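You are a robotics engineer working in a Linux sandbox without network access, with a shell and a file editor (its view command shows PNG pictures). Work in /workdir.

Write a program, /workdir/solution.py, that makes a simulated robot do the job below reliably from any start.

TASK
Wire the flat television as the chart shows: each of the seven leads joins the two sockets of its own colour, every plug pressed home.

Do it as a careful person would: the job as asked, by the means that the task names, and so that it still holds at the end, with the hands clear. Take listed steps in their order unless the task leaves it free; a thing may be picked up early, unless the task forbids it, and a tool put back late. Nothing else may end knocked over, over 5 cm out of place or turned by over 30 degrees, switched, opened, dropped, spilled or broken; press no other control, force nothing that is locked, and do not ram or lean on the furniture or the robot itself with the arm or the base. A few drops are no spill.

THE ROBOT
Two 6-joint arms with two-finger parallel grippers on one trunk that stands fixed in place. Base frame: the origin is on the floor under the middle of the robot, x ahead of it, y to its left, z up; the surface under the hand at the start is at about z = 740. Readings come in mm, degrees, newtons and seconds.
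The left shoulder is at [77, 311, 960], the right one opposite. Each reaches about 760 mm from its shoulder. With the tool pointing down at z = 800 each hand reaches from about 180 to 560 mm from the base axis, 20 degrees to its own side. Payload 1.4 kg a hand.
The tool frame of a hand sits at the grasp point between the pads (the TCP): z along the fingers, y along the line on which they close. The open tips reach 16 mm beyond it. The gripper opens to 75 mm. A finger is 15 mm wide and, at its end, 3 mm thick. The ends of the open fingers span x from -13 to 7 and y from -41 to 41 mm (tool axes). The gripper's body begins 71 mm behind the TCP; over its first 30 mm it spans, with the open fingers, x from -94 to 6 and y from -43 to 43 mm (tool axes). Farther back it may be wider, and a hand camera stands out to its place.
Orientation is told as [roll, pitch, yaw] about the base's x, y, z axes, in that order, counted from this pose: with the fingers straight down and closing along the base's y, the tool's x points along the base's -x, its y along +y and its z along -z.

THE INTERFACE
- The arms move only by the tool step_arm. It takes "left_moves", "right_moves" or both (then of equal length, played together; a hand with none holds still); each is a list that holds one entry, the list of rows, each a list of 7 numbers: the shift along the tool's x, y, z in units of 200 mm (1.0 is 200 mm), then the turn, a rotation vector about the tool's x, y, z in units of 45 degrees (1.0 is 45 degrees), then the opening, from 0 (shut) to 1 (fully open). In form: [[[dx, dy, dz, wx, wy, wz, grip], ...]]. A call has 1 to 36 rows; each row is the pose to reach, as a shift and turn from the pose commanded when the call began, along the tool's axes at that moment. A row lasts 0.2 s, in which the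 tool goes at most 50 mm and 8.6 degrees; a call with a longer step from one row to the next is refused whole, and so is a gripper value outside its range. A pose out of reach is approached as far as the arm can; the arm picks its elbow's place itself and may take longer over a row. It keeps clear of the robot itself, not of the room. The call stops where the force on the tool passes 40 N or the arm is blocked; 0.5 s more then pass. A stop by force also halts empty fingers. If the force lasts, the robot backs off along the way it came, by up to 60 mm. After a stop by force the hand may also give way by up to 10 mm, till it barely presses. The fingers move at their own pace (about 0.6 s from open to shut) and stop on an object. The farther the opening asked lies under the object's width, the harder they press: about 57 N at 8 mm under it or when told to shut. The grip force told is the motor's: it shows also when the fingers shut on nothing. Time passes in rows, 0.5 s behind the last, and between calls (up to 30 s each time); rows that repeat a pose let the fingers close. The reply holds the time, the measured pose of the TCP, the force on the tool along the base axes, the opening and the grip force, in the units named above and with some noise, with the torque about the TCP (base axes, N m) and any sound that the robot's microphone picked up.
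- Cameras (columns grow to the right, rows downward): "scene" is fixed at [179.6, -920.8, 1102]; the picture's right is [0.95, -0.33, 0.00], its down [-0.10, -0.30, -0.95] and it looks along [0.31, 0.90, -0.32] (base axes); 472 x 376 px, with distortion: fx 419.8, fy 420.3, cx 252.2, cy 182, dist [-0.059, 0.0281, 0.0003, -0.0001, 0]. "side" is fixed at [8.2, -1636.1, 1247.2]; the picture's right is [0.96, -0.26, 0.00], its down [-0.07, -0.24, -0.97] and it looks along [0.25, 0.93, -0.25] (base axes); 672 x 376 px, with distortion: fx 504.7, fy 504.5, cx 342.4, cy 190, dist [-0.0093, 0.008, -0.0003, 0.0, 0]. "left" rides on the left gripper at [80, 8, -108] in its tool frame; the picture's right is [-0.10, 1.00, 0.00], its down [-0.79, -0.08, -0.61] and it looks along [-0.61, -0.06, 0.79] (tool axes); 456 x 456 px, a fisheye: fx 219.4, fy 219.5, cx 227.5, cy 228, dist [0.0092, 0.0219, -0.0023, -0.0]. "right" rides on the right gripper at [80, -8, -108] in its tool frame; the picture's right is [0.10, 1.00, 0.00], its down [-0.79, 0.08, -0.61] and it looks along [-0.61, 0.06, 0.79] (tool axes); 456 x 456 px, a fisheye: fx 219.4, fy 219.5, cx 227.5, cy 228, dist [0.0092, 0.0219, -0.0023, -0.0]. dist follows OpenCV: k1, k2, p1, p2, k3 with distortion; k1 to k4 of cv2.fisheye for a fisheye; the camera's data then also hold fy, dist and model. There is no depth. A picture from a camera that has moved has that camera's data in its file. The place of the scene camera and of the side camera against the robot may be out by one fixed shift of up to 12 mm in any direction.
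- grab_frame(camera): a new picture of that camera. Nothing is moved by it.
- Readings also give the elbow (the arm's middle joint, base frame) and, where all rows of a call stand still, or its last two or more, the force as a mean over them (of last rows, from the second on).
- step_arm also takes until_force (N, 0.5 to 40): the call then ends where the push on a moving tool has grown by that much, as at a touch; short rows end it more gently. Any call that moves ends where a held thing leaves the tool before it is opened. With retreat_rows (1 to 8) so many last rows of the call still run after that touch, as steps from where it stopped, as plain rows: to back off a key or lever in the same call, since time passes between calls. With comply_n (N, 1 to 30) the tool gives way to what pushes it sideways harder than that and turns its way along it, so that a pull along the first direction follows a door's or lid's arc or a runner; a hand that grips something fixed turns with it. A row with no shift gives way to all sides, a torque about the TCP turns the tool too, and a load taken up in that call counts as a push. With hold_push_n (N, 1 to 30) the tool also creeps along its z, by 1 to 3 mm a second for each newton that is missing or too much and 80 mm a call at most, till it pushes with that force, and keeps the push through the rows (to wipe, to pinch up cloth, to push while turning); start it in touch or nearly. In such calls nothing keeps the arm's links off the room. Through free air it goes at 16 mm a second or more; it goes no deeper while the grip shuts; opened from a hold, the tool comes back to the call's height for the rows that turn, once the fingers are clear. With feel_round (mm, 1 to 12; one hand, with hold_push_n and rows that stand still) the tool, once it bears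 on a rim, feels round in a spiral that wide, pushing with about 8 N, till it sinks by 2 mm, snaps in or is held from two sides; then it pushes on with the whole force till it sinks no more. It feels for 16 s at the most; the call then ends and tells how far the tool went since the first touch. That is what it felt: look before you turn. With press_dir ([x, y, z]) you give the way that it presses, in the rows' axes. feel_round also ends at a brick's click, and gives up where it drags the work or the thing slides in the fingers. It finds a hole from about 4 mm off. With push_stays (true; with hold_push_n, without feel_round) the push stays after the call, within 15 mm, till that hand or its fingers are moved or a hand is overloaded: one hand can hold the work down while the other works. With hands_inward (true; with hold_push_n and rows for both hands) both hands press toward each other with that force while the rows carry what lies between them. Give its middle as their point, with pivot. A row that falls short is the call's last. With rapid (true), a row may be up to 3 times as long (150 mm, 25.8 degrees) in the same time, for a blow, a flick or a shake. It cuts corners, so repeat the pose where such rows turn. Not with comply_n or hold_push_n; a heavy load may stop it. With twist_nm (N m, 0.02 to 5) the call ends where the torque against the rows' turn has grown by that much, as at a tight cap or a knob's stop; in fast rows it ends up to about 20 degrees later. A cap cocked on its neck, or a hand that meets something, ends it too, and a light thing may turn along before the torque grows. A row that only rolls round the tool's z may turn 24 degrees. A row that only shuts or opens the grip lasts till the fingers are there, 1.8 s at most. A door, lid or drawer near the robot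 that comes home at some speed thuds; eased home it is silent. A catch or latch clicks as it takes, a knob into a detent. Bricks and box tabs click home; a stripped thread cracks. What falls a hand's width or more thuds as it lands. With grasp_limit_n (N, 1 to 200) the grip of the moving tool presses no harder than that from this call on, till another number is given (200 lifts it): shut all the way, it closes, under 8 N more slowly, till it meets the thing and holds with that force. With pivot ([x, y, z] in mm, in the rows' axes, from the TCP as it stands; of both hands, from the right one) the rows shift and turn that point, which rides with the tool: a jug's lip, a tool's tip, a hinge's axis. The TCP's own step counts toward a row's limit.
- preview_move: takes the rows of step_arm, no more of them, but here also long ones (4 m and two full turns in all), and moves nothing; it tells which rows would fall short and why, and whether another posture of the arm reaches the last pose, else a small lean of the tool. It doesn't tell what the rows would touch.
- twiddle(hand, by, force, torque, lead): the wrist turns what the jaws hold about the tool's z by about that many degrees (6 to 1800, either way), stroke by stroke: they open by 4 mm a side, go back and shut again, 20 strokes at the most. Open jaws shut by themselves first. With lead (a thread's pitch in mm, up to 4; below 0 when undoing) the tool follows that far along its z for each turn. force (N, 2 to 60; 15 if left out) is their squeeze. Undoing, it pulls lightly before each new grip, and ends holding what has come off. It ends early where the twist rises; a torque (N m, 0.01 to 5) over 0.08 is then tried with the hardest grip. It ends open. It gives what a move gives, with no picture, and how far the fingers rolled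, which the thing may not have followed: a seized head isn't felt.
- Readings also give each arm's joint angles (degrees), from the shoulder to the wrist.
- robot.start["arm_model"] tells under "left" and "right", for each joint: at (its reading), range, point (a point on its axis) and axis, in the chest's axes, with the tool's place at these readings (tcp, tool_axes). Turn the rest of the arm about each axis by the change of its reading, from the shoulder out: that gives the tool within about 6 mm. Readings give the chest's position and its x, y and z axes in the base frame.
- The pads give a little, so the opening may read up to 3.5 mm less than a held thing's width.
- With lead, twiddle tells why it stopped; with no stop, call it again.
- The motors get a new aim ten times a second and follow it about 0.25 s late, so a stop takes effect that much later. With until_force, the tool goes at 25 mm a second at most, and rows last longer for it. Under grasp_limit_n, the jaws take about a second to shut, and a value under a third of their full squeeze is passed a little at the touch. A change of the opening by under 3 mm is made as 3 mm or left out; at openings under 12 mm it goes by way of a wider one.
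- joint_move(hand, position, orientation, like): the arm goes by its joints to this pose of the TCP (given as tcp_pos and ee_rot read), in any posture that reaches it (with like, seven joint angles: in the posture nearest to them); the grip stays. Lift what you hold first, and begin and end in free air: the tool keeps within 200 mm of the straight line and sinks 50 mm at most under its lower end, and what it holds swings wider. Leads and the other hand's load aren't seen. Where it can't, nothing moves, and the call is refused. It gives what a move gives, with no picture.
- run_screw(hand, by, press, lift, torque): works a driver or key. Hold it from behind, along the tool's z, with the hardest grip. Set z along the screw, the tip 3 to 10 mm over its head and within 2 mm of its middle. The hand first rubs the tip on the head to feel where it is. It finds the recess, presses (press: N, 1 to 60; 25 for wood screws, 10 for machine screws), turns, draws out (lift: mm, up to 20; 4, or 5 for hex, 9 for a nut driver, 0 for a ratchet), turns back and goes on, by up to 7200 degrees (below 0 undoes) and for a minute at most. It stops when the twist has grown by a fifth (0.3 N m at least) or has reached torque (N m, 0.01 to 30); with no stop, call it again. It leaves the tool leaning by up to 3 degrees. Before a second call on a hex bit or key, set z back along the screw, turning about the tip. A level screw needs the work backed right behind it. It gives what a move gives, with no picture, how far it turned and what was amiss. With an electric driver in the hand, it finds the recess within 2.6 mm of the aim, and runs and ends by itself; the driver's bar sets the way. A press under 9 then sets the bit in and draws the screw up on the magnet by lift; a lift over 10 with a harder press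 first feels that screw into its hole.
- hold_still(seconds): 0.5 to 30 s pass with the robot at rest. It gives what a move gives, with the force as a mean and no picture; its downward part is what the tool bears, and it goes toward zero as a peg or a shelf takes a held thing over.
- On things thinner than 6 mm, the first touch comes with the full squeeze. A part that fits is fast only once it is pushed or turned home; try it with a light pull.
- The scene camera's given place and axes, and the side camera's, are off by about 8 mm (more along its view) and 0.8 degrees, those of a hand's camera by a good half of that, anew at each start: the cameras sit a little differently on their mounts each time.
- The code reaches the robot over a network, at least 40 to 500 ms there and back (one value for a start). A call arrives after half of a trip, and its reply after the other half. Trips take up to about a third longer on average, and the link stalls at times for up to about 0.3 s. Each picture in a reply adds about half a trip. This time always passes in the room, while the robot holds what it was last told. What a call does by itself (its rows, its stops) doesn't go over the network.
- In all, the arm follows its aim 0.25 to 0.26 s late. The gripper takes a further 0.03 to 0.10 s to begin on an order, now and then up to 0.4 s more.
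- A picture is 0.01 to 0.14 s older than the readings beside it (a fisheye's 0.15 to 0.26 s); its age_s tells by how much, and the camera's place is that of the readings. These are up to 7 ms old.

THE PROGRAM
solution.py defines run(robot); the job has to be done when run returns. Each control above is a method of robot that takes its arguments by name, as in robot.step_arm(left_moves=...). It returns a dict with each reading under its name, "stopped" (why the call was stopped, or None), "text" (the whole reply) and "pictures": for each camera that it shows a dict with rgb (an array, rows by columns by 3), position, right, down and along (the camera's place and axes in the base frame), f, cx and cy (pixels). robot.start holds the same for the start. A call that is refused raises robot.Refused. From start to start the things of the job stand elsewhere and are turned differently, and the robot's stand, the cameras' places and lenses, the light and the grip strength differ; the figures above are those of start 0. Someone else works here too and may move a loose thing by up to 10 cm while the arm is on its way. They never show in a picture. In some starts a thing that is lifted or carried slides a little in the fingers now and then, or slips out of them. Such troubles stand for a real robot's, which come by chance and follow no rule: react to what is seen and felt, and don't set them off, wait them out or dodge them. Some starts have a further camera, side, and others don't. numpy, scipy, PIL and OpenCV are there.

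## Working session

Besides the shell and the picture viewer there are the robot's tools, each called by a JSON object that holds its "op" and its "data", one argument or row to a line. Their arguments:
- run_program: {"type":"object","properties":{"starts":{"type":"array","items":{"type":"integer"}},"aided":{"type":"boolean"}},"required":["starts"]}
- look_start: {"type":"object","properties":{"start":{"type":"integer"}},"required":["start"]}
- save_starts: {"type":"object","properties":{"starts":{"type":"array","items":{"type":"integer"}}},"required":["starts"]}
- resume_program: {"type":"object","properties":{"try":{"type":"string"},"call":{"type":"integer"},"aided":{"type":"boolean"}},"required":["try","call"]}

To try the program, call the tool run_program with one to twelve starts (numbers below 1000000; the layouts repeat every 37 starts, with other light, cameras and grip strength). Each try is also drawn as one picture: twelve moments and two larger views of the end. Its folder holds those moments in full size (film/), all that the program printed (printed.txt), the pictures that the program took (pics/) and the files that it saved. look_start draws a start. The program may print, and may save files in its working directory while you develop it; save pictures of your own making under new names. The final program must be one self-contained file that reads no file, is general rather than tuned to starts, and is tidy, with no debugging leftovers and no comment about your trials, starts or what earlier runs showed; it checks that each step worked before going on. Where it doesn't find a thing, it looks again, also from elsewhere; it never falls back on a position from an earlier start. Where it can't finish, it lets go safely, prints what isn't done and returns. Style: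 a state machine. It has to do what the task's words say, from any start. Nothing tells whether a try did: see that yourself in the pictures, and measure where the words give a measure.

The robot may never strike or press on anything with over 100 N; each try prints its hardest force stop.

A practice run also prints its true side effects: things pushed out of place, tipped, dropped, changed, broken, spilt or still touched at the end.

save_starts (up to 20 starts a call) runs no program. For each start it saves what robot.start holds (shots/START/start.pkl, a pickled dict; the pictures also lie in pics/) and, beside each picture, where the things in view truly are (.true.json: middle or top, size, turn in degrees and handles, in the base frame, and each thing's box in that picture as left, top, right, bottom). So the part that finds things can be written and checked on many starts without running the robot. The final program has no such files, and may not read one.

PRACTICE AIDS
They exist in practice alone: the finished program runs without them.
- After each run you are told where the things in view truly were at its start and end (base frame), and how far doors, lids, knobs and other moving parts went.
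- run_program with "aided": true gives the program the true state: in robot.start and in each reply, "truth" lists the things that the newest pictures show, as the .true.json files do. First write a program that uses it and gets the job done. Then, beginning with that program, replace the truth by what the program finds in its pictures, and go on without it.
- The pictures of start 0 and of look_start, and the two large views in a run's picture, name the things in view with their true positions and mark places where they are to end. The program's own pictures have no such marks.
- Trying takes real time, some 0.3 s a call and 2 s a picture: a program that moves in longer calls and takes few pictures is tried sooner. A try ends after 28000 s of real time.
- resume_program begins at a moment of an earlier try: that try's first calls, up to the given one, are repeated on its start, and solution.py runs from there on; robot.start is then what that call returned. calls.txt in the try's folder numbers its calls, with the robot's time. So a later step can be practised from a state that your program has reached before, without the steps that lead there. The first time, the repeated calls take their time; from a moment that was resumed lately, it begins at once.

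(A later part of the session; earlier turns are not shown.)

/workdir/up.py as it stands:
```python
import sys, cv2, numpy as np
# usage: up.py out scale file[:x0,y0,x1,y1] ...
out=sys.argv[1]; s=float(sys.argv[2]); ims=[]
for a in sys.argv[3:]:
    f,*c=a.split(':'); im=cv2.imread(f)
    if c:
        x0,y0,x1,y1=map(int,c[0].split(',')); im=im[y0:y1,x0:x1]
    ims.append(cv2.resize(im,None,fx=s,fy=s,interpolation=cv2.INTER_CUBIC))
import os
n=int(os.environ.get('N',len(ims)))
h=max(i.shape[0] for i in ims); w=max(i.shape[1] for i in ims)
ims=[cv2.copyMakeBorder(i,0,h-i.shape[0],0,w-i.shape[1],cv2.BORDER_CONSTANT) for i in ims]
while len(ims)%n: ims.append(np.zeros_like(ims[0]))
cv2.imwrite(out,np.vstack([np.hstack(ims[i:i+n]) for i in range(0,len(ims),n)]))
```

View /workdir/v/a.png

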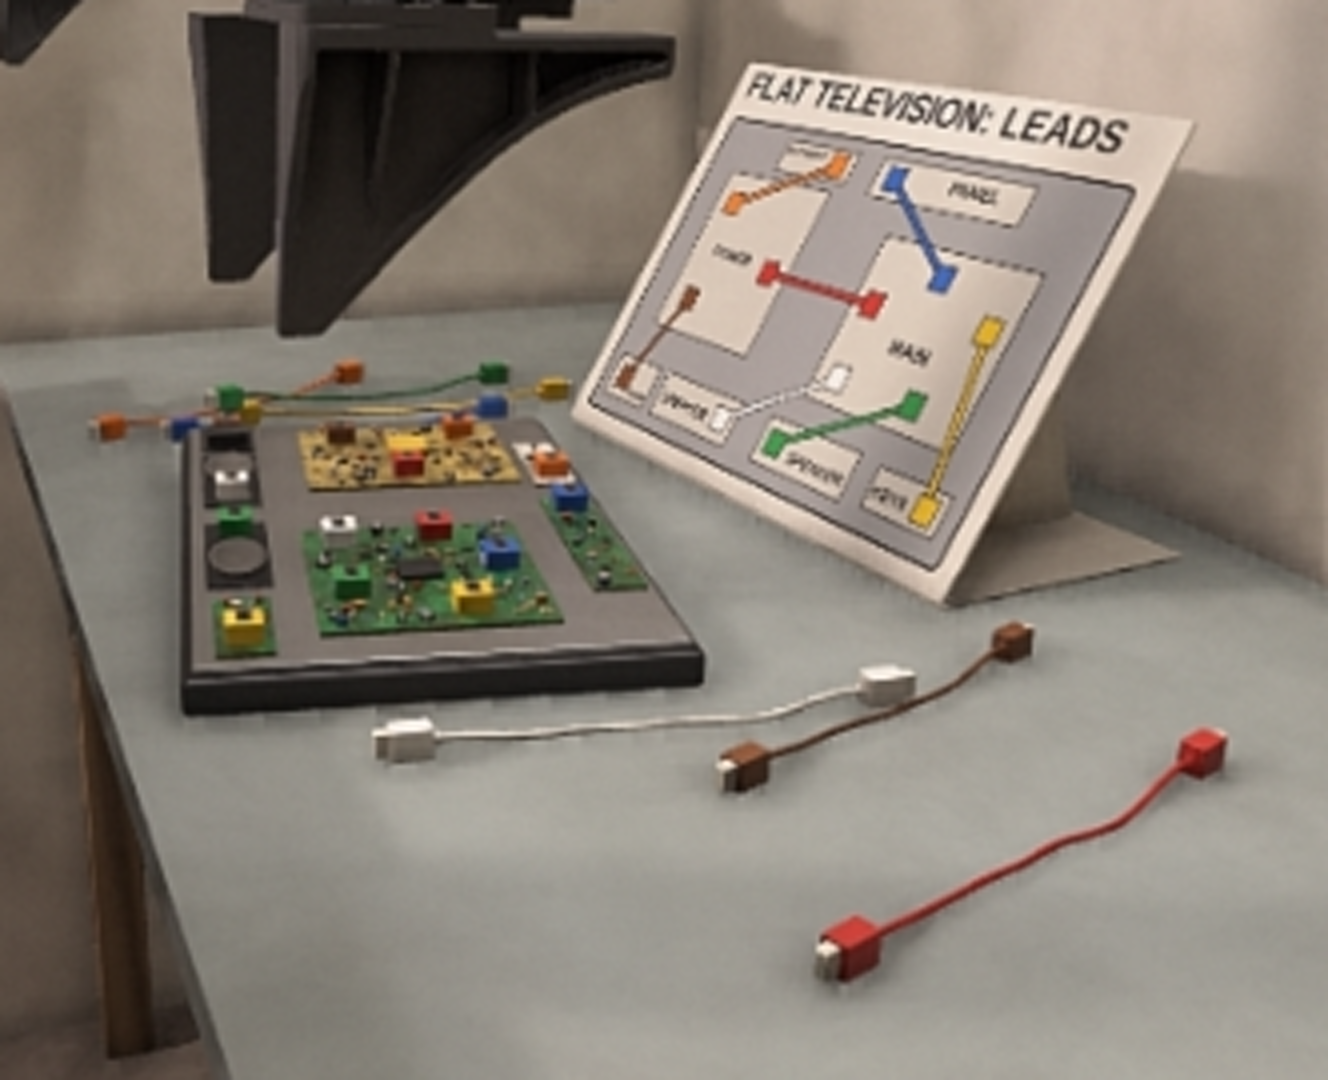

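View /workdir/v/b.png

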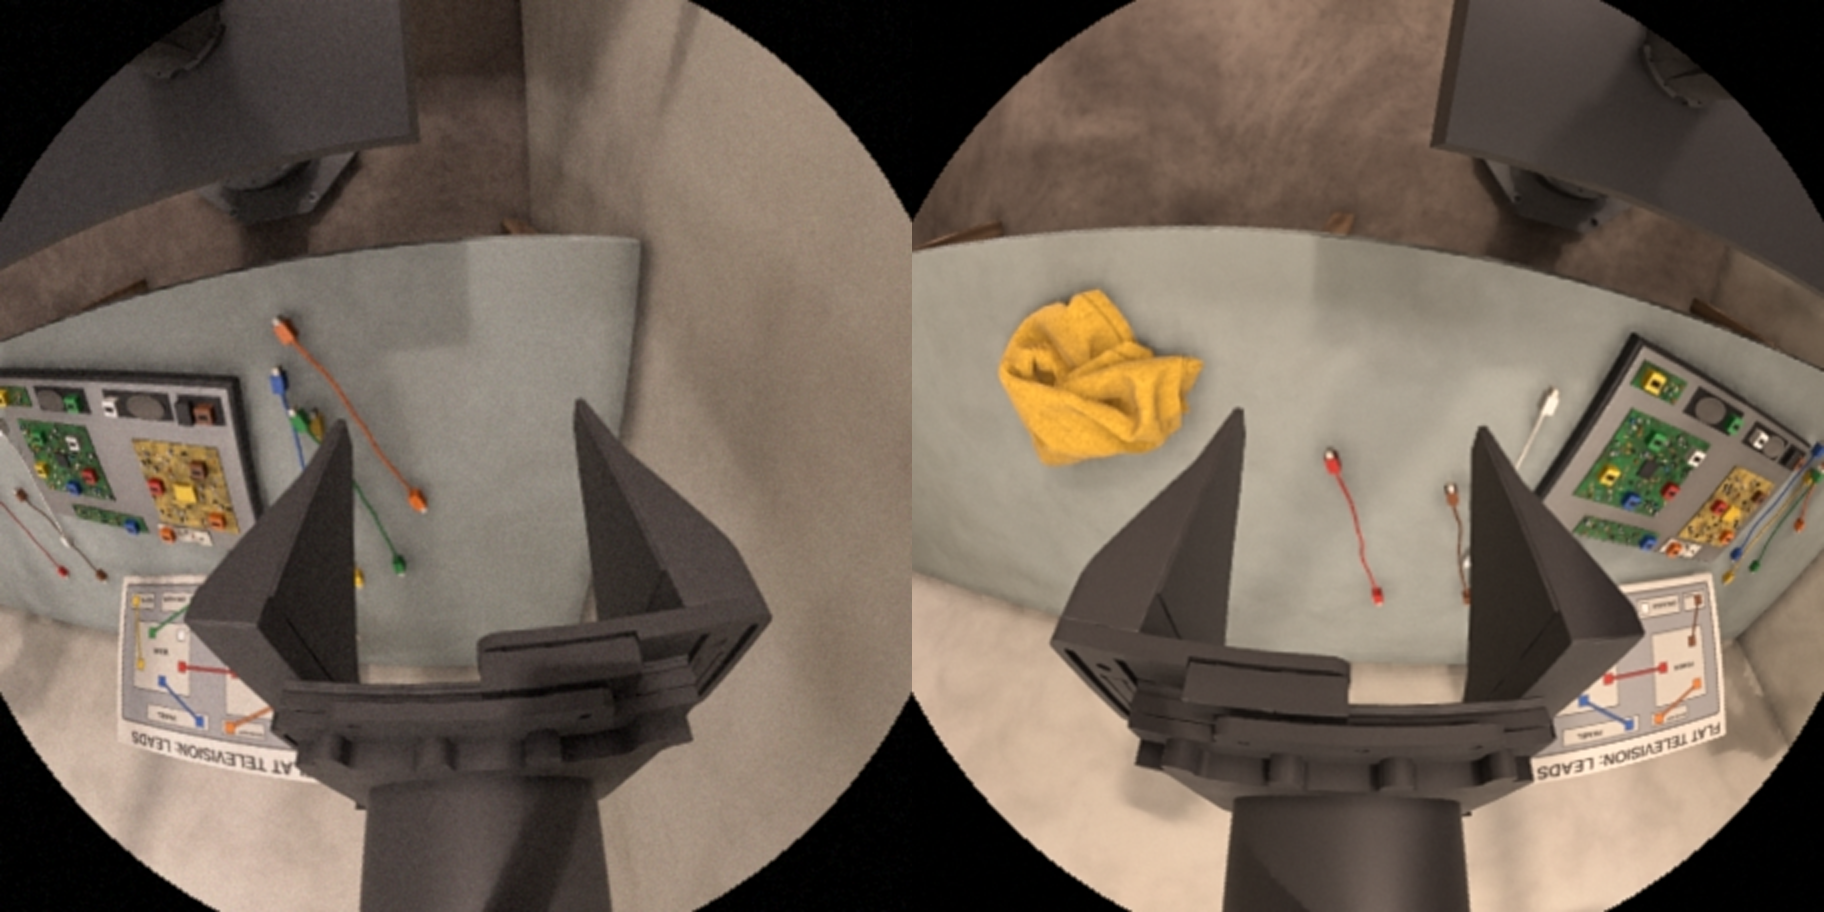

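```bash
cd /workdir; N=4 python3 up.py v/a.png 1 $(for i in 1 2 3 4 5 6 7 8 9 10 11 12; do echo shots/$i/pics/000_scene.png; done); N=4 python3 up.py v/b.png 1 $(for i in 1 2 3 4 5 6; do echo shots/$i/pics/000_left.png shots/$i/pics/000_right.png; done)
python3 - <<'E'
import json,glob,pickle
names=set()
for s in range(20):
    T={}
    for f in glob.glob(f'shots/{s}/pics/*.true.json'):
        for t in json.load(open(f))['things']:
            T[(t['name'],tuple(t['centre']))]=t; names.add(t['name'])
    d=pickle.load(open(f'shots/{s}/start.pkl','rb'))
    print(s,d['left_tcp_pos'],d['right_tcp_pos'],d['chest position'],list(d['pictures']),d['pictures']['scene']['position'])
    print('   ',' | '.join(f"{k[0][:-5]} {int(k[1][0])},{int(k[1][1])},{int(k[1][2])} y{int(t['yaw'])} t{t.get('tilt')}" for k,t in sorted(T.items()) if 'plug' in k[0]))
print(names)
E
```

```text
0 [265.9, 461.0, 1016.4] [263.9, -467.1, 1015.1] [0.0, 0.0, 959.8] ['scene', 'right', 'left', 'side'] [ 179.6 -920.8 1102. ]
    blue 357,267,748 y-94 t90 | blue 600,248,748 y-94 t90 | brown 500,-335,748 y-69 t90 | brown 706,-254,748 y-69 t90 | orange 306,286,748 y-64 t90 | orange 524,391,748 y-64 t90 | red 470,-473,748 y-71 t90 | red 712,-388,748 y-71 t90 | yellow 410,295,748 y-92 t90 | yellow 666,287,748 y-92 t90
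1 [362.9, 225.6, 961.7] [267.7, -62.4, 961.5] [0.1, 0.1, 960.0] ['scene', 'right', 'left', 'side'] [ 126.5 -848.6 1221.8]
    blue 308,380,748 y-113 t90 | blue 533,285,748 y-113 t90 | brown 353,-213,748 y-106 t90 | brown 565,-275,748 y-106 t90 | orange 354,487,748 y-96 t90 | orange 595,489,748 y-86 t90 | red 315,-370,748 y-83 t90 | red 570,-340,748 y-83 t90 | yellow 194,406,748 y-93 t90 | yellow 450,393,748 y-93 t90
2 [323.8, 227.6, 961.4] [320.9, -82.6, 963.3] [0.0, -0.1, 960.1] ['scene', 'right', 'left', 'side'] [ -59.3  386.4 2155.3]
    blue 271,285,748 y-91 t90 | blue 514,280,748 y-91 t90 | brown 195,-192,748 y-123 t90 | brown 387,-302,748 y-120 t90 | orange 304,448,748 y-72 t90 | orange 534,521,748 y-73 t90 | red 299,-326,748 y-105 t90 | red 546,-392,748 y-105 t90 | yellow 200,376,748 y-94 t90 | yellow 455,357,748 y-94 t90
3 [328.3, 219.5, 961.7] [268.4, -45.4, 962.5] [-0.0, 0.1, 959.9] ['scene', 'right', 'left', 'side'] [ 543.  -759.  1263.3]
    blue 180,354,748 y-88 t90 | blue 423,362,748 y-88 t90 | brown 206,-185,748 y-100 t90 | brown 423,-224,748 y-100 t90 | orange 198,542,748 y-92 t90 | orange 440,535,748 y-92 t90 | red 380,-278,748 y-90 t90 | red 636,-276,748 y-90 t90 | yellow 210,389,748 y-93 t90 | yellow 466,374,748 y-93 t90
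4 [263.2, 459.6, 987.3] [351.3, -178.1, 962.3] [-0.0, -0.1, 960.2] ['scene', 'right', 'left', 'side'] [ 323.8 -928.4 1171.5]
    blue 384,263,748 y-93 t90 | blue 627,252,748 y-93 t90 | brown 384,-377,748 y-84 t90 | brown 604,-354,748 y-84 t90 | orange 297,327,748 y-66 t90 | orange 518,424,748 y-66 t90 | red 472,-375,748 y-93 t90 | red 728,-390,748 y-93 t90 | yellow 380,311,748 y-100 t90 | yellow 637,297,748 y-95 t90
5 [191.7, 518.7, 982.9] [303.8, -384.9, 958.6] [0.0, -0.0, 959.8] ['scene', 'right', 'left', 'side'] [ 475.8 -868.6 1110. ]
    blue 202,419,748 y-104 t90 | blue 440,364,748 y-107 t90 | brown 307,-204,748 y-101 t90 | brown 524,-246,748 y-104 t90 | orange 201,559,748 y-100 t90 | orange 439,517,748 y-100 t90 | red 192,-275,748 y-83 t90 | red 446,-244,748 y-83 t90 | yellow 306,376,748 y-80 t89 | yellow 560,370,748 y-95 t90
6 [304.5, 136.1, 1007.2] [305.9, -130.3, 962.3] [0.0, -0.0, 960.1] ['scene', 'right', 'left', 'side'] [  24.5   10.2 1464.4]
    blue 231,300,748 y-86 t90 | blue 474,318,748 y-86 t90 | brown 389,-269,748 y-52 t87 | brown 572,-145,748 y-60 t90 | orange 201,378,748 y-68 t90 | orange 425,468,748 y-68 t88 | red 300,-302,748 y-112 t90 | red 536,-399,748 y-112 t90 | yellow 298,335,748 y-81 t90 | yellow 551,376,748 y-81 t90
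7 [334.8, 297.3, 961.5] [294.9, -408.0, 958.7] [-0.0, 0.0, 960.1] ['scene', 'right', 'left', 'side'] [  18.5 -799.1 1321.4]
    blue 256,404,748 y-99 t90 | blue 497,367,748 y-99 t90 | brown 309,-254,748 y-98 t90 | brown 528,-283,748 y-98 t90 | orange 401,548,748 y-97 t90 | orange 641,518,748 y-97 t90 | red 241,-363,748 y-83 t90 | red 496,-333,748 y-83 t90 | yellow 227,456,748 y-100 t90 | yellow 480,414,748 y-100 t90
8 [229.3, 502.2, 958.8] [268.8, -52.6, 981.9] [-0.0, -0.1, 960.1] ['scene', 'right', 'left', 'side'] [  81.  -744.6 1170.4]
    blue 275,352,748 y-89 t90 | blue 518,356,748 y-94 t89 | brown 281,-154,748 y-122 t90 | brown 469,-271,748 y-122 t90 | orange 391,533,748 y-100 t90 | orange 629,491,748 y-100 t90 | red 339,-317,748 y-78 t90 | red 589,-264,748 y-78 t90 | yellow 342,315,748 y-73 t90 | yellow 583,402,748 y-68 t90
9 [244.1, 481.7, 1021.1] [277.9, -439.2, 981.4] [-0.0, 0.0, 960.1] ['scene', 'right', 'left', 'side'] [ 206.5 -916.6 1100.1]
    blue 332,345,748 y-98 t90 | blue 573,311,748 y-98 t90 | brown 526,-340,748 y-57 t90 | brown 712,-221,748 y-57 t90 | orange 329,491,748 y-96 t90 | orange 570,465,748 y-96 t90 | red 372,-355,748 y-96 t90 | red 627,-383,748 y-96 t90 | yellow 337,389,748 y-97 t90 | yellow 592,359,748 y-97 t90
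10 [343.0, 198.3, 962.0] [266.9, -51.5, 990.0] [-0.0, 0.0, 959.9] ['scene', 'right', 'left', 'side'] [ 241.8 -726.1 1442.5]
    blue 414,292,748 y-94 t90 | blue 657,276,748 y-94 t90 | brown 296,-233,748 y-98 t90 | brown 509,-287,748 y-103 t90 | orange 480,440,748 y-98 t90 | orange 719,406,748 y-98 t90 | red 377,-330,748 y-79 t90 | red 629,-283,748 y-79 t90 | yellow 281,304,748 y-83 t90 | yellow 535,335,748 y-83 t90
11 [259.4, 464.0, 959.4] [265.4, -457.8, 1017.5] [-0.2, -0.2, 960.0] ['scene', 'right', 'left', 'side'] [ 670.  -836.4 1235.2]
    blue 393,267,748 y-90 t90 | blue 636,271,748 y-90 t90 | brown 461,-334,748 y-74 t90 | brown 674,-274,748 y-74 t90 | orange 448,325,748 y-98 t90 | orange 688,292,748 y-98 t90 | red 429,-430,748 y-66 t90 | red 663,-326,748 y-66 t90 | yellow 293,312,748 y-99 t90 | yellow 536,234,748 y-116 t89
12 [300.1, 146.7, 1007.5] [284.3, -434.8, 1016.7] [-0.0, 0.0, 960.0] ['scene', 'right', 'left', 'side'] [ 559.8 -917.4 1198.9]
    blue 435,329,748 y-82 t90 | blue 653,427,748 y-53 t90 | brown 429,-265,748 y-88 t90 | brown 650,-257,748 y-88 t90 | orange 281,400,748 y-84 t90 | orange 521,427,748 y-84 t90 | red 340,-361,748 y-91 t90 | red 596,-367,748 y-91 t90 | yellow 409,400,748 y-105 t90 | yellow 653,322,748 y-110 t90
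13 [309.3, 307.6, 988.7] [271.7, -12.4, 962.9] [-0.1, 0.1, 959.9] ['scene', 'right', 'left', 'side'] [ 687.4  130.3 2256.9]
    blue 302,396,748 y-96 t90 | blue 544,368,748 y-97 t90 | brown 296,-231,748 y-80 t90 | brown 514,-193,748 y-80 t90 | orange 398,607,748 y-119 t90 | orange 609,489,748 y-119 t90 | red 444,-226,748 y-117 t90 | red 671,-343,748 y-117 t90 | yellow 422,421,748 y-90 t90 | yellow 678,420,748 y-90 t90
14 [312.3, 242.8, 961.4] [319.2, -93.9, 962.6] [-0.1, -0.0, 960.0] ['scene', 'right', 'left', 'side'] [ 103.  -812.2 1146.5]
    blue 285,349,748 y-92 t90 | blue 528,340,748 y-92 t90 | brown 266,-243,748 y-84 t90 | brown 486,-221,748 y-84 t90 | orange 405,438,748 y-95 t90 | orange 645,438,748 y-82 t90 | red 405,-327,748 y-100 t90 | red 657,-370,748 y-100 t90 | yellow 396,358,748 y-84 t90 | yellow 541,525,748 y-6 t90
15 [251.8, 478.9, 1019.4] [265.8, -71.2, 1004.2] [0.4, 0.0, 960.0] ['scene', 'right', 'left', 'side'] [  65.1 -746.5 1104.9]
    blue 458,318,748 y-101 t90 | blue 697,270,748 y-101 t90 | brown 383,-230,748 y-128 t88 | brown 581,-322,748 y-102 t90 | orange 405,431,748 y-82 t90 | orange 644,464,748 y-82 t90 | red 405,-310,748 y-97 t90 | red 659,-339,748 y-97 t90 | yellow 524,370,748 y-109 t90 | yellow 766,285,748 y-109 t90
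16 [182.7, 523.9, 958.5] [269.2, -9.5, 963.6] [0.1, 0.0, 959.9] ['scene', 'right', 'left', 'side'] [ 620.1 -778.1 1136.3]
    blue 190,387,748 y-87 t90 | blue 433,401,748 y-87 t90 | brown 243,-229,748 y-83 t90 | brown 462,-203,748 y-83 t90 | orange 219,618,748 y-112 t90 | orange 443,526,748 y-112 t90 | red 382,-272,748 y-94 t90 | red 637,-289,748 y-94 t90 | yellow 367,428,748 y-67 t90 | yellow 604,527,748 y-67 t90
17 [261.1, 462.2, 959.1] [308.1, -127.8, 962.7] [-0.0, 0.0, 960.1] ['scene', 'right', 'left', 'side'] [ 100.7 -868.3 1204.2]
    blue 404,246,748 y-98 t90 | blue 647,239,748 y-88 t90 | brown 306,-314,748 y-106 t90 | brown 520,-370,748 y-102 t90 | orange 305,344,748 y-97 t90 | orange 544,315,748 y-97 t90 | red 396,-350,748 y-109 t90 | red 644,-411,748 y-101 t90 | yellow 424,295,748 y-107 t90 | yellow 658,193,748 y-120 t89
18 [240.5, 597.8, 961.4] [269.2, 0.0, 985.0] [0.0, 0.0, 959.9] ['scene', 'right', 'left', 'side'] [ -35.3  162.3 1874. ]
    blue 368,380,748 y-94 t90 | blue 611,364,748 y-94 t90 | brown 281,-149,748 y-111 t87 | brown 493,-158,748 y-70 t90 | orange 193,547,748 y-93 t90 | orange 434,533,748 y-91 t88 | red 327,-268,748 y-106 t90 | red 572,-340,748 y-107 t90 | yellow 204,389,748 y-71 t90 | yellow 447,472,748 y-71 t90
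19 [303.2, 141.0, 962.6] [316.7, -106.9, 986.2] [0.2, -0.2, 960.0] ['scene', 'right', 'left', 'side'] [ 252.5 -810.9 1061.4]
    blue 339,286,748 y-83 t90 | blue 581,314,748 y-84 t90 | brown 448,-288,748 y-85 t90 | brown 668,-269,748 y-86 t90 | orange 324,432,748 y-77 t90 | orange 559,488,748 y-77 t90 | red 320,-308,748 y-85 t90 | red 576,-287,748 y-86 t90 | yellow 338,341,748 y-67 t90 | yellow 576,436,748 y-68 t90
{'red plug', 'yellow plug', 'brown lead', 'brown plug', 'blue plug', 'red lead', 'yellow lead', 'white lead', 'orange lead', 'orange plug', 'blue lead'}
```

View /workdir/v/a.png

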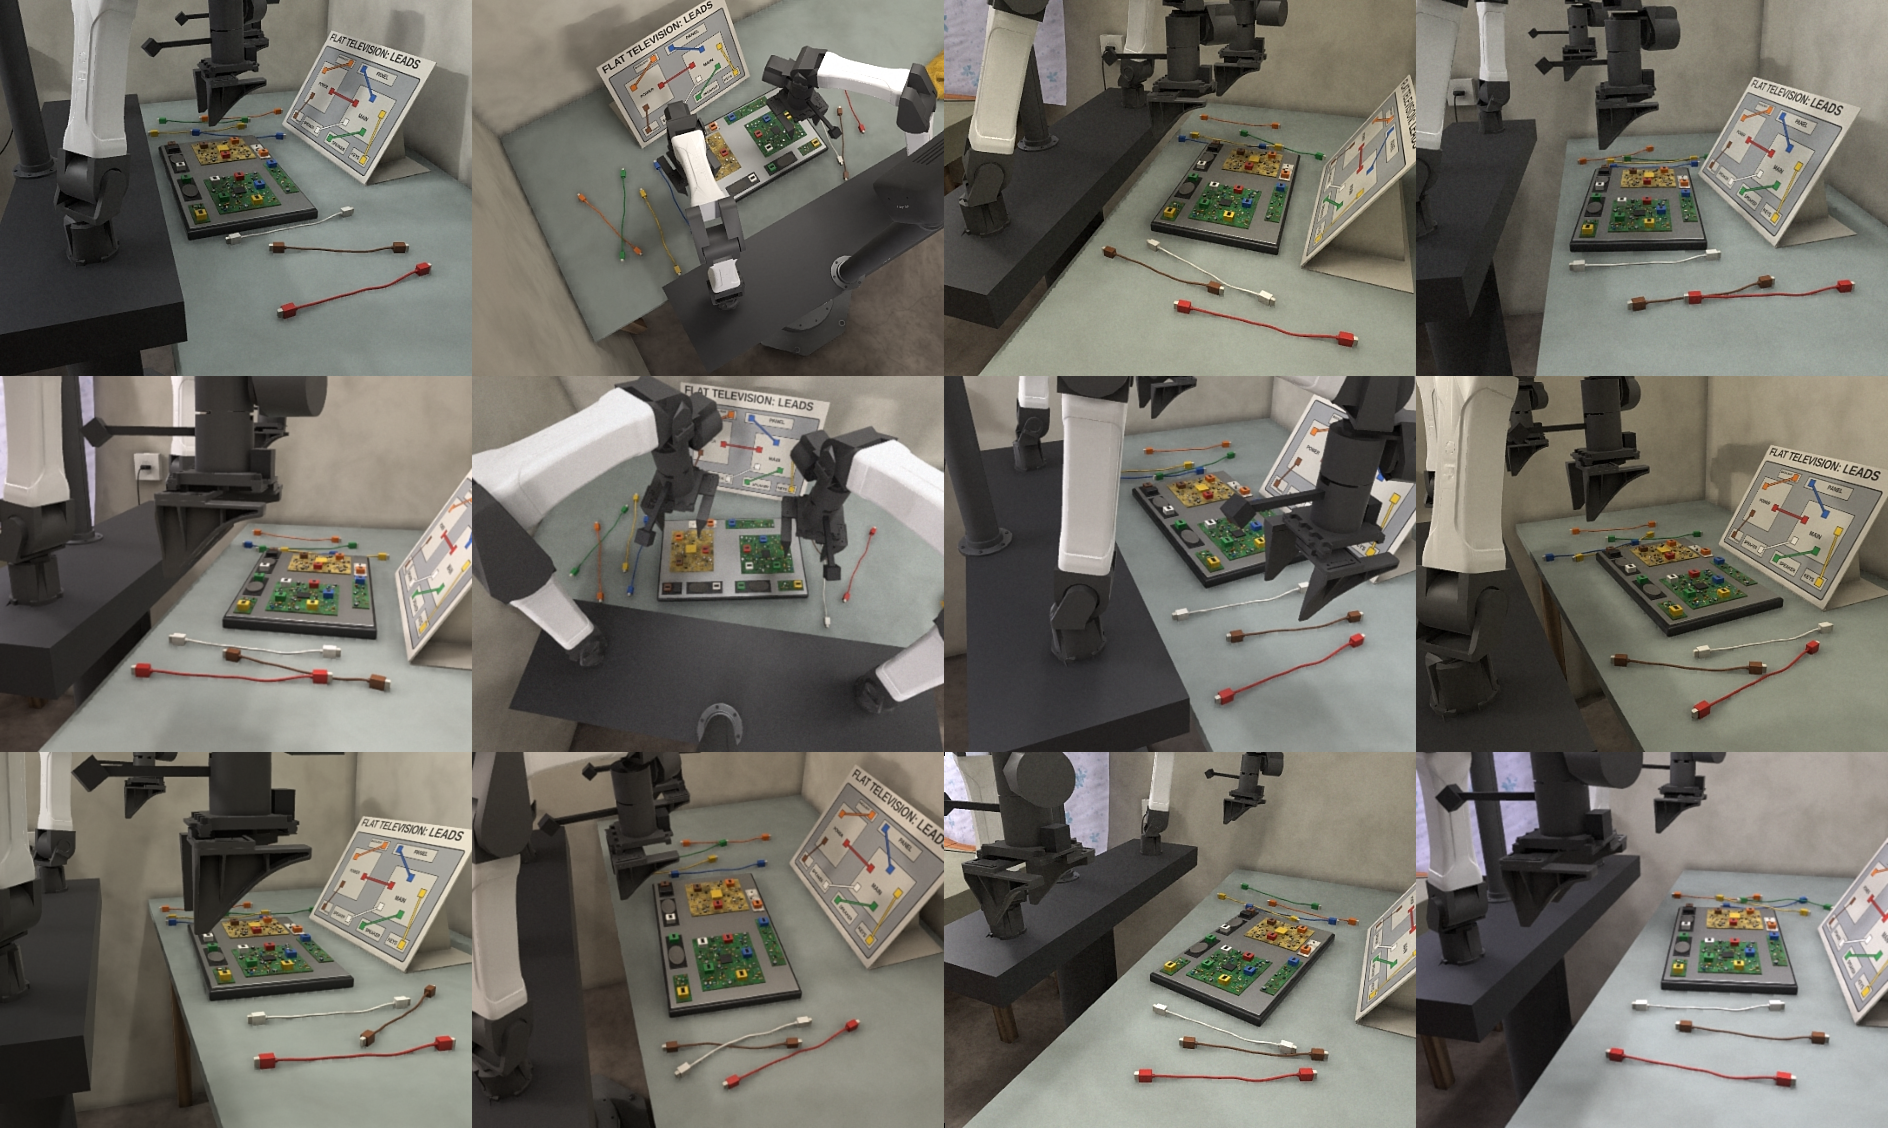

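View /workdir/v/b.png

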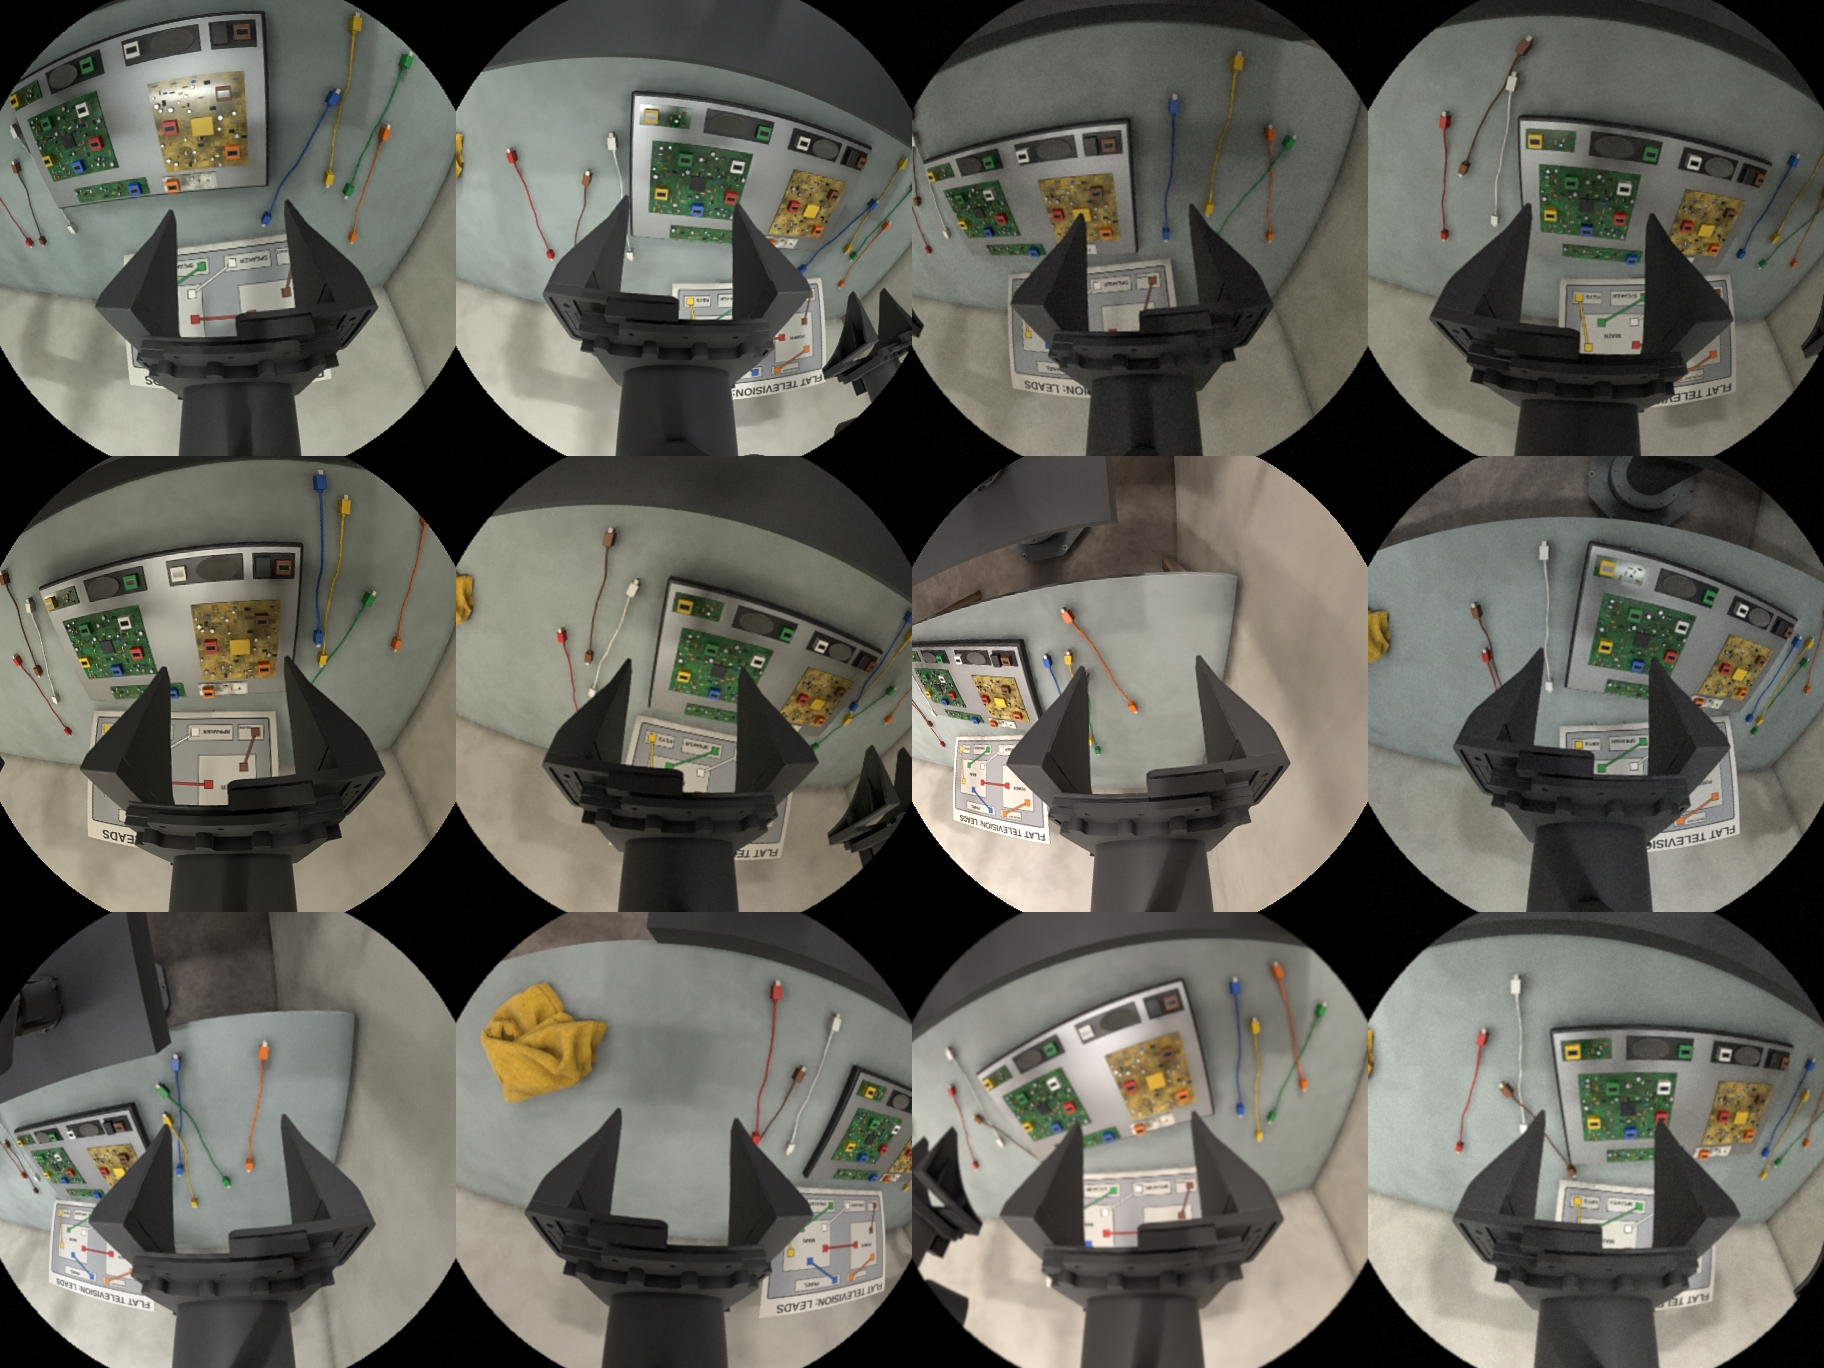

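```bash
cd /workdir; mkdir -p dev; cat > dev/base0.py <<'E'
import numpy as np, time, pickle, json
from scipy.spatial.transform import Rotation as Rot
R0=np.diag([-1.,1.,-1.])
def R_of(rpy): return Rot.from_euler('xyz',rpy,degrees=True).as_matrix()@R0
def rpy_of(R): return Rot.from_matrix(R@R0).as_euler('xyz',degrees=True)
def Rz(a): return Rot.from_euler('z',a,degrees=True).as_matrix()
def Ry(a): return Rot.from_euler('y',a,degrees=True).as_matrix()
def Rx(a): return Rot.from_euler('x',a,degrees=True).as_matrix()
class Bot:
    def __init__(s,robot):
        s.r=robot; s.last=robot.start; s.grip={'left':1.,'right':1.}; s.truth=robot.start.get('truth')
    def pose(s,h): return np.array(s.last[h+'_tcp_pos'],float),R_of(s.last[h+'_ee_rot'])
    def note(s,rep,tag=''):
        if 'left_tcp_pos' in rep: s.last=rep
        if rep.get('truth'): s.truth=rep['truth']
        return rep
    def show(s,h,tag=''):
        r=s.last
        print(tag,'t',r['time_s'],h,r[h+'_tcp_pos'],r[h+'_ee_rot'],'F',r[h+'_force'],'T',r[h+'_wrist_torque'],'gap',r[h+'_finger_gap'],r[h+'_gripper_force'],'q',r[h+'_joint angles'],'stop',r['stopped'],list(r.get('pictures',{})))
    def rows(s,h,p,R,grip=None,step=35,astep=7,hold=0):
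        p0,Rc=s.pose(h)
        if grip is not None: s.grip[h]=grip
        d=Rc.T@(np.array(p)-p0); w=Rot.from_matrix(Rc.T@R).as_rotvec(degrees=True)
        n=int(max(1,np.ceil(np.linalg.norm(d)/step),np.ceil(np.linalg.norm(w)/astep)))
        n=min(n,36-hold)
        rows=[[*(d*k/n/200),*(w*k/n/45),s.grip[h]] for k in range(1,n+1)]
        return [[float(x) for x in r] for r in rows+[rows[-1]]*hold]
    def move(s,h,p,R,grip=None,step=35,astep=7,hold=1,**kw):
        rows=s.rows(h,p,R,grip,step,astep,hold)
        t=time.time()
        rep=s.note(s.r.step_arm(**{h+'_moves':[rows]},**kw))
        s.show(h,'move(%.1fs) want %s %s'%(time.time()-t,np.round(p,1),np.round(rpy_of(R),1)))
        return rep
    def setgrip(s,h,g,**kw):
        s.grip[h]=g
        rep=s.note(s.r.step_arm(**{h+'_moves':[[[0,0,0,0,0,0,g]]]},**kw)); s.show(h,'grip'); return rep
E
cat dev/base0.py > solution.py; cat >> solution.py <<'E'
def run(robot):
    b=Bot(robot)
    print([a for a in dir(robot) if not a.startswith('_')])
    print(robot.start.get('truth'))
    rep=b.move('right',[470,-473,830],Rz(19)@R0)
    print(rep['text']); print(rep.keys())
    rep=b.move('right',[470,-473,780],Rz(19)@R0)
    t=time.time(); rep=robot.grab_frame(camera='right'); print(time.time()-t,rep['text'],rep.keys())
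    rep=b.move('right',[500,-463,765],Rz(19)@R0)
    rep=b.move('right',[500,-463,765],Rz(19)@Ry(-25)@R0)
    rep=b.move('right',[450,-200,880],R0)
    rep=b.move('right',[450,-120,830],R0)
    rep=b.move('right',[450,-20,830],R0)
    rep=b.move('right',[450,-20,830],Ry(30)@R0)
    rep=b.move('right',[480,80,830],Ry(30)@R0)
    print(rep['truth'])
E
```

```text
(no output)
```

{"op": "run_program", "data": {
  "starts": [0],
  "aided": true
}}

```text
start 0: the program ran to its end; ended at 16 s after 10 calls; force stops 0; side effects: none; picture: runs/002_start0/film.png
truly, at the start (base frame, mm): brown lead middle [603.0, -294.0, 744.0]; brown plug middle [500.0, -335.0, 748.0], turned -69.0 degrees; brown plug middle [706.0, -254.0, 748.0], turned -69.0 degrees; orange lead middle [415.0, 338.0, 744.0]; orange plug middle [306.0, 286.0, 748.0], turned -64.0 degrees; orange plug middle [524.0, 391.0, 748.0], turned -64.0 degrees; red lead middle [591.0, -430.0, 744.0]; red plug middle [470.0, -473.0, 748.0], turned -71.0 degrees; red plug middle [712.0, -388.0, 748.0], turned -71.0 degrees; blue lead middle [479.0, 258.0, 744.0]; blue plug middle [357.0, 267.0, 748.0], turned -94.0 degrees; blue plug middle [600.0, 248.0, 748.0], turned -94.0 degrees; yellow lead middle [538.0, 290.0, 744.0]; yellow plug middle [410.0, 295.0, 748.0], turned -92.0 degrees; yellow plug middle [666.0, 287.0, 748.0], turned -92.0 degrees; white lead middle [489.0, -271.0, 744.0]
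truly, at the end (base frame, mm): brown lead middle [603.0, -294.0, 744.0]; brown plug middle [500.0, -335.0, 748.0], turned -69.0 degrees; brown plug middle [706.0, -254.0, 748.0], turned -69.0 degrees; orange lead middle [415.0, 338.0, 744.0]; orange plug middle [306.0, 286.0, 748.0], turned -64.0 degrees; orange plug middle [524.0, 391.0, 748.0], turned -64.0 degrees; red lead middle [589.0, -423.0, 744.0]; red plug middle [467.0, -460.0, 748.0], turned -68.0 degrees; red plug middle [712.0, -388.0, 748.0], turned -71.0 degrees; blue lead middle [479.0, 258.0, 744.0]; blue plug middle [357.0, 267.0, 748.0], turned -94.0 degrees; blue plug middle [600.0, 248.0, 748.0], turned -94.0 degrees; yellow lead middle [538.0, 290.0, 744.0]; yellow plug middle [410.0, 295.0, 748.0], turned -92.0 degrees; yellow plug middle [666.0, 287.0, 748.0], turned -92.0 degrees; white lead middle [489.0, -271.0, 744.0]
e []
[{'name': 'brown lead', 'centre': [603.0, -294.0, 744.0], 'corners': [[692.0, -260.0, 748.0], [515.0, -329.0, 748.0], [515.0, -329.0, 748.0], [692.0, -260.0, 748.0]], 'top_z': 748.0}, {'name': 'brown plug', 'centre': [500.0, -335.0, 748.0], 'size': [13.0, 16.0, 27.0], 'yaw': -69.0, 'tilt': 90, 'foot_top_z': [740.0, 756.0]}, {'name': 'brown plug', 'centre': [706.0, -254.0, 748.0], 'size': [13.0, 16.0, 27.0], 'yaw': -69.0, 'tilt': 90, 'foot_top_z': [740.0, 756.0]}, {'name': 'orange lead', 'centre': [415.0, 338.0, 744.0], 'corners': [[510.0, 384.0, 748.0], [320.0, 293.0, 748.0], [320.0, 293.0, 748.0], [510.0, 384.0, 748.0]], 'top_z': 748.0}, {'name': 'orange plug', 'centre': [306.0, 286.0, 748.0], 'size': [13.0, 16.0, 27.0], 'yaw': -64.0, 'tilt': 90, 'foot_top_z': [740.0, 756.0]}, {'name': 'orange plug', 'centre': [524.0, 391.0, 748.0], 'size': [13.0, 16.0, 27.0], 'yaw':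 -64.0, 'tilt': 90, 'foot_top_z': [740.0, 756.0]}, {'name': 'red lead', 'centre': [589.0, -423.0, 744.0], 'corners': [[697.0, -393.0, 748.0], [482.0, -455.0, 748.0], [482.0, -455.0, 748.0], [697.0, -393.0, 748.0]], 'top_z': 748.0}, {'name': 'red plug', 'centre': [467.0, -460.0, 748.0], 'size': [13.0, 16.0, 27.0], 'yaw': -68.0, 'tilt': 90, 'foot_top_z': [740.0, 756.0]}, {'name': 'red plug', 'centre': [712.0, -388.0, 748.0], 'size': [13.0, 16.0, 27.0], 'yaw': -71.0, 'tilt': 90, 'foot_top_z': [740.0, 756.0]}, {'name': 'blue lead', 'centre': [479.0, 258.0, 744.0], 'corners': [[373.0, 266.0, 748.0], [373.0, 266.0, 748.0], [585.0, 249.0, 748.0], [585.0, 249.0, 748.0]], 'top_z': 748.0}, {'name': 'blue plug', 'centre': [357.0, 267.0, 748.0], 'size': [13.0, 16.0, 27.0], 'yaw': -94.0, 'tilt': 90, 'foot_top_z': [740.0, 756.0]}, {'name': 'blue plug', 'centre': [600.0, 248.0, 748.0], 'size': [13.0, 16.0, 27.0], 'yaw': -94.0, 'tilt': 90, 'foot_top_z': [740.0, 756.0]}, {'name': 'yellow lead', 'centre': [538.0, 290.0, 744.0], 'corners': [[425.0, 294.0, 748.0], [425.0, 294.0, 748.0], [650.0, 287.0, 748.0], [650.0, 287.0, 748.0]], 'top_z': 748.0}, {'name': 'yellow plug', 'centre': [410.0, 295.0, 748.0], 'size': [13.0, 16.0, 27.0], 'yaw': -92.0, 'tilt': 90, 'foot_top_z': [740.0, 756.0]}, {'name': 'yellow plug', 'centre': [666.0, 287.0, 748.0], 'size': [13.0, 16.0, 27.0], 'yaw': -92.0, 'tilt': 90, 'foot_top_z': [740.0, 756.0]}, {'name': 'white lead', 'centre': [489.0, -271.0, 744.0], 'corners': [[382.0, -263.0, 748.0], [382.0, -263.0, 748.0], [596.0, -279.0, 748.0], [596.0, -279.0, 748.0]], 'top_z': 748.0}]
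```

```bash
cd /workdir; ls -R runs/002_start0; cut -c1-700 runs/002_start0/printed.txt; cat runs/002_start0/calls.txt | cut -c1-300
```

```text
runs/002_start0:
calls.txt
film
film.png
pics
printed.txt
solution.py

runs/002_start0/film:
00_0s.png
01_0s.png
02_6s.png
03_6s.png
04_6s.png
05_6s.png
06_12s.png
07_12s.png
08_12s.png
09_12s.png
10_16s.png
11_16s.png

runs/002_start0/pics:
000_left.json
000_left.png
000_right.json
000_right.png
000_scene.json
000_scene.png
000_side.json
000_side.png
003_right.json
003_right.png
['Refused', 'start']
[{'name': 'brown lead', 'centre': [603.0, -294.0, 744.0], 'corners': [[692.0, -260.0, 748.0], [515.0, -329.0, 748.0], [515.0, -329.0, 748.0], [692.0, -260.0, 748.0]], 'top_z': 748.0}, {'name': 'brown plug', 'centre': [500.0, -335.0, 748.0], 'size': [13.0, 16.0, 27.0], 'yaw': -69.0, 'tilt': 90, 'foot_top_z': [740.0, 756.0]}, {'name': 'brown plug', 'centre': [706.0, -254.0, 748.0], 'size': [13.0, 16.0, 27.0], 'yaw': -69.0, 'tilt': 90, 'foot_top_z': [740.0, 756.0]}, {'name': 'orange lead', 'centre': [415.0, 338.0, 744.0], 'corners': [[510.0, 384.0, 748.0], [320.0, 293.0, 748.0], [320.0, 293.0, 748.0], [510.0, 384.0, 748.0]], 'top_z': 748.0}, {'name': 'orange plug', 'centre': [306.0, 286.0, 748.
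move(1.3s) want [ 470 -473  830] [ 0.  0. 19.] t 2.5 right [465.4, -469.1, 833.8] [0.0, 0.0, 18.0] F [-7.6, 3.2, 0.4] T [-0.04, -0.01, -0.05] gap 75.0 0.1 q [-19.2, 51.4, 0.0, 63.9, 64.7, 90.0, -37.2] stop None []
time_s: 2.5
left_tcp_pos: [266.0, 460.9, 1016.4]
left_ee_rot: [0.3, 0.5, 0.3]
left_force: [0.3, -0.1, -0.3]
left_wrist_torque: [-0.02, 0.01, -0.02]
left_finger_gap: 75.0
left_gripper_force: 0.1
left_joint angles: [-32.5, 6.2, 0.0, 89.8, 84.2, 90.5, -32.2]
left_elbow: [101.0, 326.1, 1222.1]
right_tcp_pos: [465.4, -469.1, 833.8]
right_ee_rot: [0.0, 0.0, 18.0]
right_force: [-7.6, 3.2, 0.4]
right_wrist_torque: [-0.04, -0.01, -0.05]
right_finger_gap: 75.0
right_gripper_force: 0.1
right_joint angles: [-19.2, 51.4, 0.0, 63.9, 64.7, 90.0, -37.2]
right_elbow: [274.1, -374.0, 1125.0]
right joints allow a turn about the tool's z of: [160.0, -80.0]
chest position: [0.0, 0.0, 959.8]
chest axes: [[1.0, 0.0, 0.0], [0.0, 1.0, 0.0], [0.0, 0.0, 1.0]]
dict_keys(['stopped', 'text', 'time_s', 'left_tcp_pos', 'left_ee_rot', 'left_force', 'left_wrist_torque', 'left_finger_gap', 'left_gripper_force', 'left_joint angles', 'left_elbow', 'right_tcp_pos', 'right_ee_rot', 'right_force', 'right_wrist_torque', 'right_finger_gap', 'right_gripper_force', 'right_joint angles', 'right_elbow', "right joints allow a turn about the tool's z of", 'chest position', 'chest axes', 'truth', 'pictures'])
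move(0.7s) want [ 470 -473  780] [ 0.  0. 19.] t 3.9 right [474.7, -475.5, 782.2] [0.0, 0.0, 19.3] F [-4.3, 1.4, 1.3] T [0.05, 0.03, -0.08] gap 75.0 0.1 q [-19.4, 58.0, 0.0, 63.6, 58.4, 90.0, -38.7] stop None []
0.6718838214874268 taken dict_keys(['stopped', 'text', 'taken', 'truth', 'pictures'])
move(0.7s) want [ 500 -463  765] [ 0.  0. 19.] t 5.5 right [501.4, -463.4, 766.4] [-0.6, -0.8, 20.4] F [-9.6, 2.7, 1.8] T [0.02, -0.05, 0.02] gap 75.0 0.1 q [-17.1, 64.1, 0.0, 55.2, 59.6, 90.0, -37.5] stop None []
move(1.0s) want [ 500 -463  765] [  0. -25.  19.] t 7.3 right [490.7, -465.1, 759.8] [0.8, -21.3, 17.0] F [3.0, -3.0, 4.0] T [-0.12, 0.15, -0.05] gap 75.0 0.1 q [-22.7, 47.6, 0.0, 88.9, 27.4, 75.9, -37.9] stop None []
move(1.7s) want [ 450 -200  880] [0. 0. 0.] t 10.2 right [448.3, -201.9, 883.2] [1.7, -3.9, 2.1] F [-6.1, -0.3, -0.4] T [0.02, -0.04, 0.11] gap 75.0 0.1 q [12.6, 36.8, 0.0, 77.4, 61.7, 89.1, 10.5] stop None []
move(0.8s) want [ 450 -120  830] [0. 0. 0.] t 11.8 right [449.6, -119.6, 829.7] [0.0, 0.4, -0.3] F [-8.6, -4.0, 0.7] T [0.06, -0.01, 0.01] gap 75.0 0.1 q [22.5, 51.0, 0.0, 65.6, 63.7, 89.9, 22.8] stop None []
move(1.0s) want [450 -20 830] [0. 0. 0.] t 13.4 right [451.3, -16.6, 826.1] [-0.1, 0.3, 0.1] F [-8.8, -5.3, -1.6] T [0.06, -0.01, 0.02] gap 75.0 0.2 q [33.0, 70.6, 0.0, 29.0, 80.7, 89.9, 33.0] stop None []
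move(0.7s) want [450 -20 830] [ 0. 30.  0.] t 14.7 right [461.9, -11.6, 829.2] [1.2, -1.4, -0.4] F [-5.0, -4.0, 0.7] T [0.17, -0.27, 0.0] gap 75.0 0.0 q [32.8, 74.0, 0.0, 21.1, 83.1, 89.8, 33.2] stop None []
move(0.5s) want [480  80 830] [ 0. 30.  0.] t 15.7 right [461.8, -11.6, 828.4] [1.1, -1.3, -0.4] F [2.0, 0.8, 0.4] T [0.11, -0.21, 0.02] gap 75.0 0.1 q [32.8, 74.4, 0.0, 20.5, 83.3, 89.8, 33.2] stop None []
[{'name': 'brown lead', 'centre': [603.0, -294.0, 744.0], 'corners': [[692.0, -260.0, 748.0], [515.0, -329.0, 748.0], [515.0, -329.0, 748.0], [692.0, -260.0, 748.0]], 'top_z': 748.0}, {'name': 'brown plug', 'centre': [500.0, -335.0, 748.0], 'size': [13.0, 16.0, 27.0], 'yaw': -69.0, 'tilt': 90, 'foot_top_z': [740.0, 756.0]}, {'name': 'brown plug', 'centre': [706.0, -254.0, 748.0], 'size': [13.0, 16.0, 27.0], 'yaw': -69.0, 'tilt': 90, 'foot_top_z': [740.0, 756.0]}, {'name': 'orange lead', 'centre': [415.0, 338.0, 744.0], 'corners': [[510.0, 384.0, 748.0], [320.0, 293.0, 748.0], [320.0, 293.0, 748.0], [510.0, 384.0, 748.0]], 'top_z': 748.0}, {'name': 'orange plug', 'centre': [306.0, 286.0, 748.
1 2.5 s step_arm
2 3.9 s step_arm
3 4.2 s grab_frame
4 5.5 s step_arm
5 7.3 s step_arm
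6 10.2 s step_arm
7 11.8 s step_arm
8 13.4 s step_arm
9 14.7 s step_arm
10 15.7 s step_arm
```

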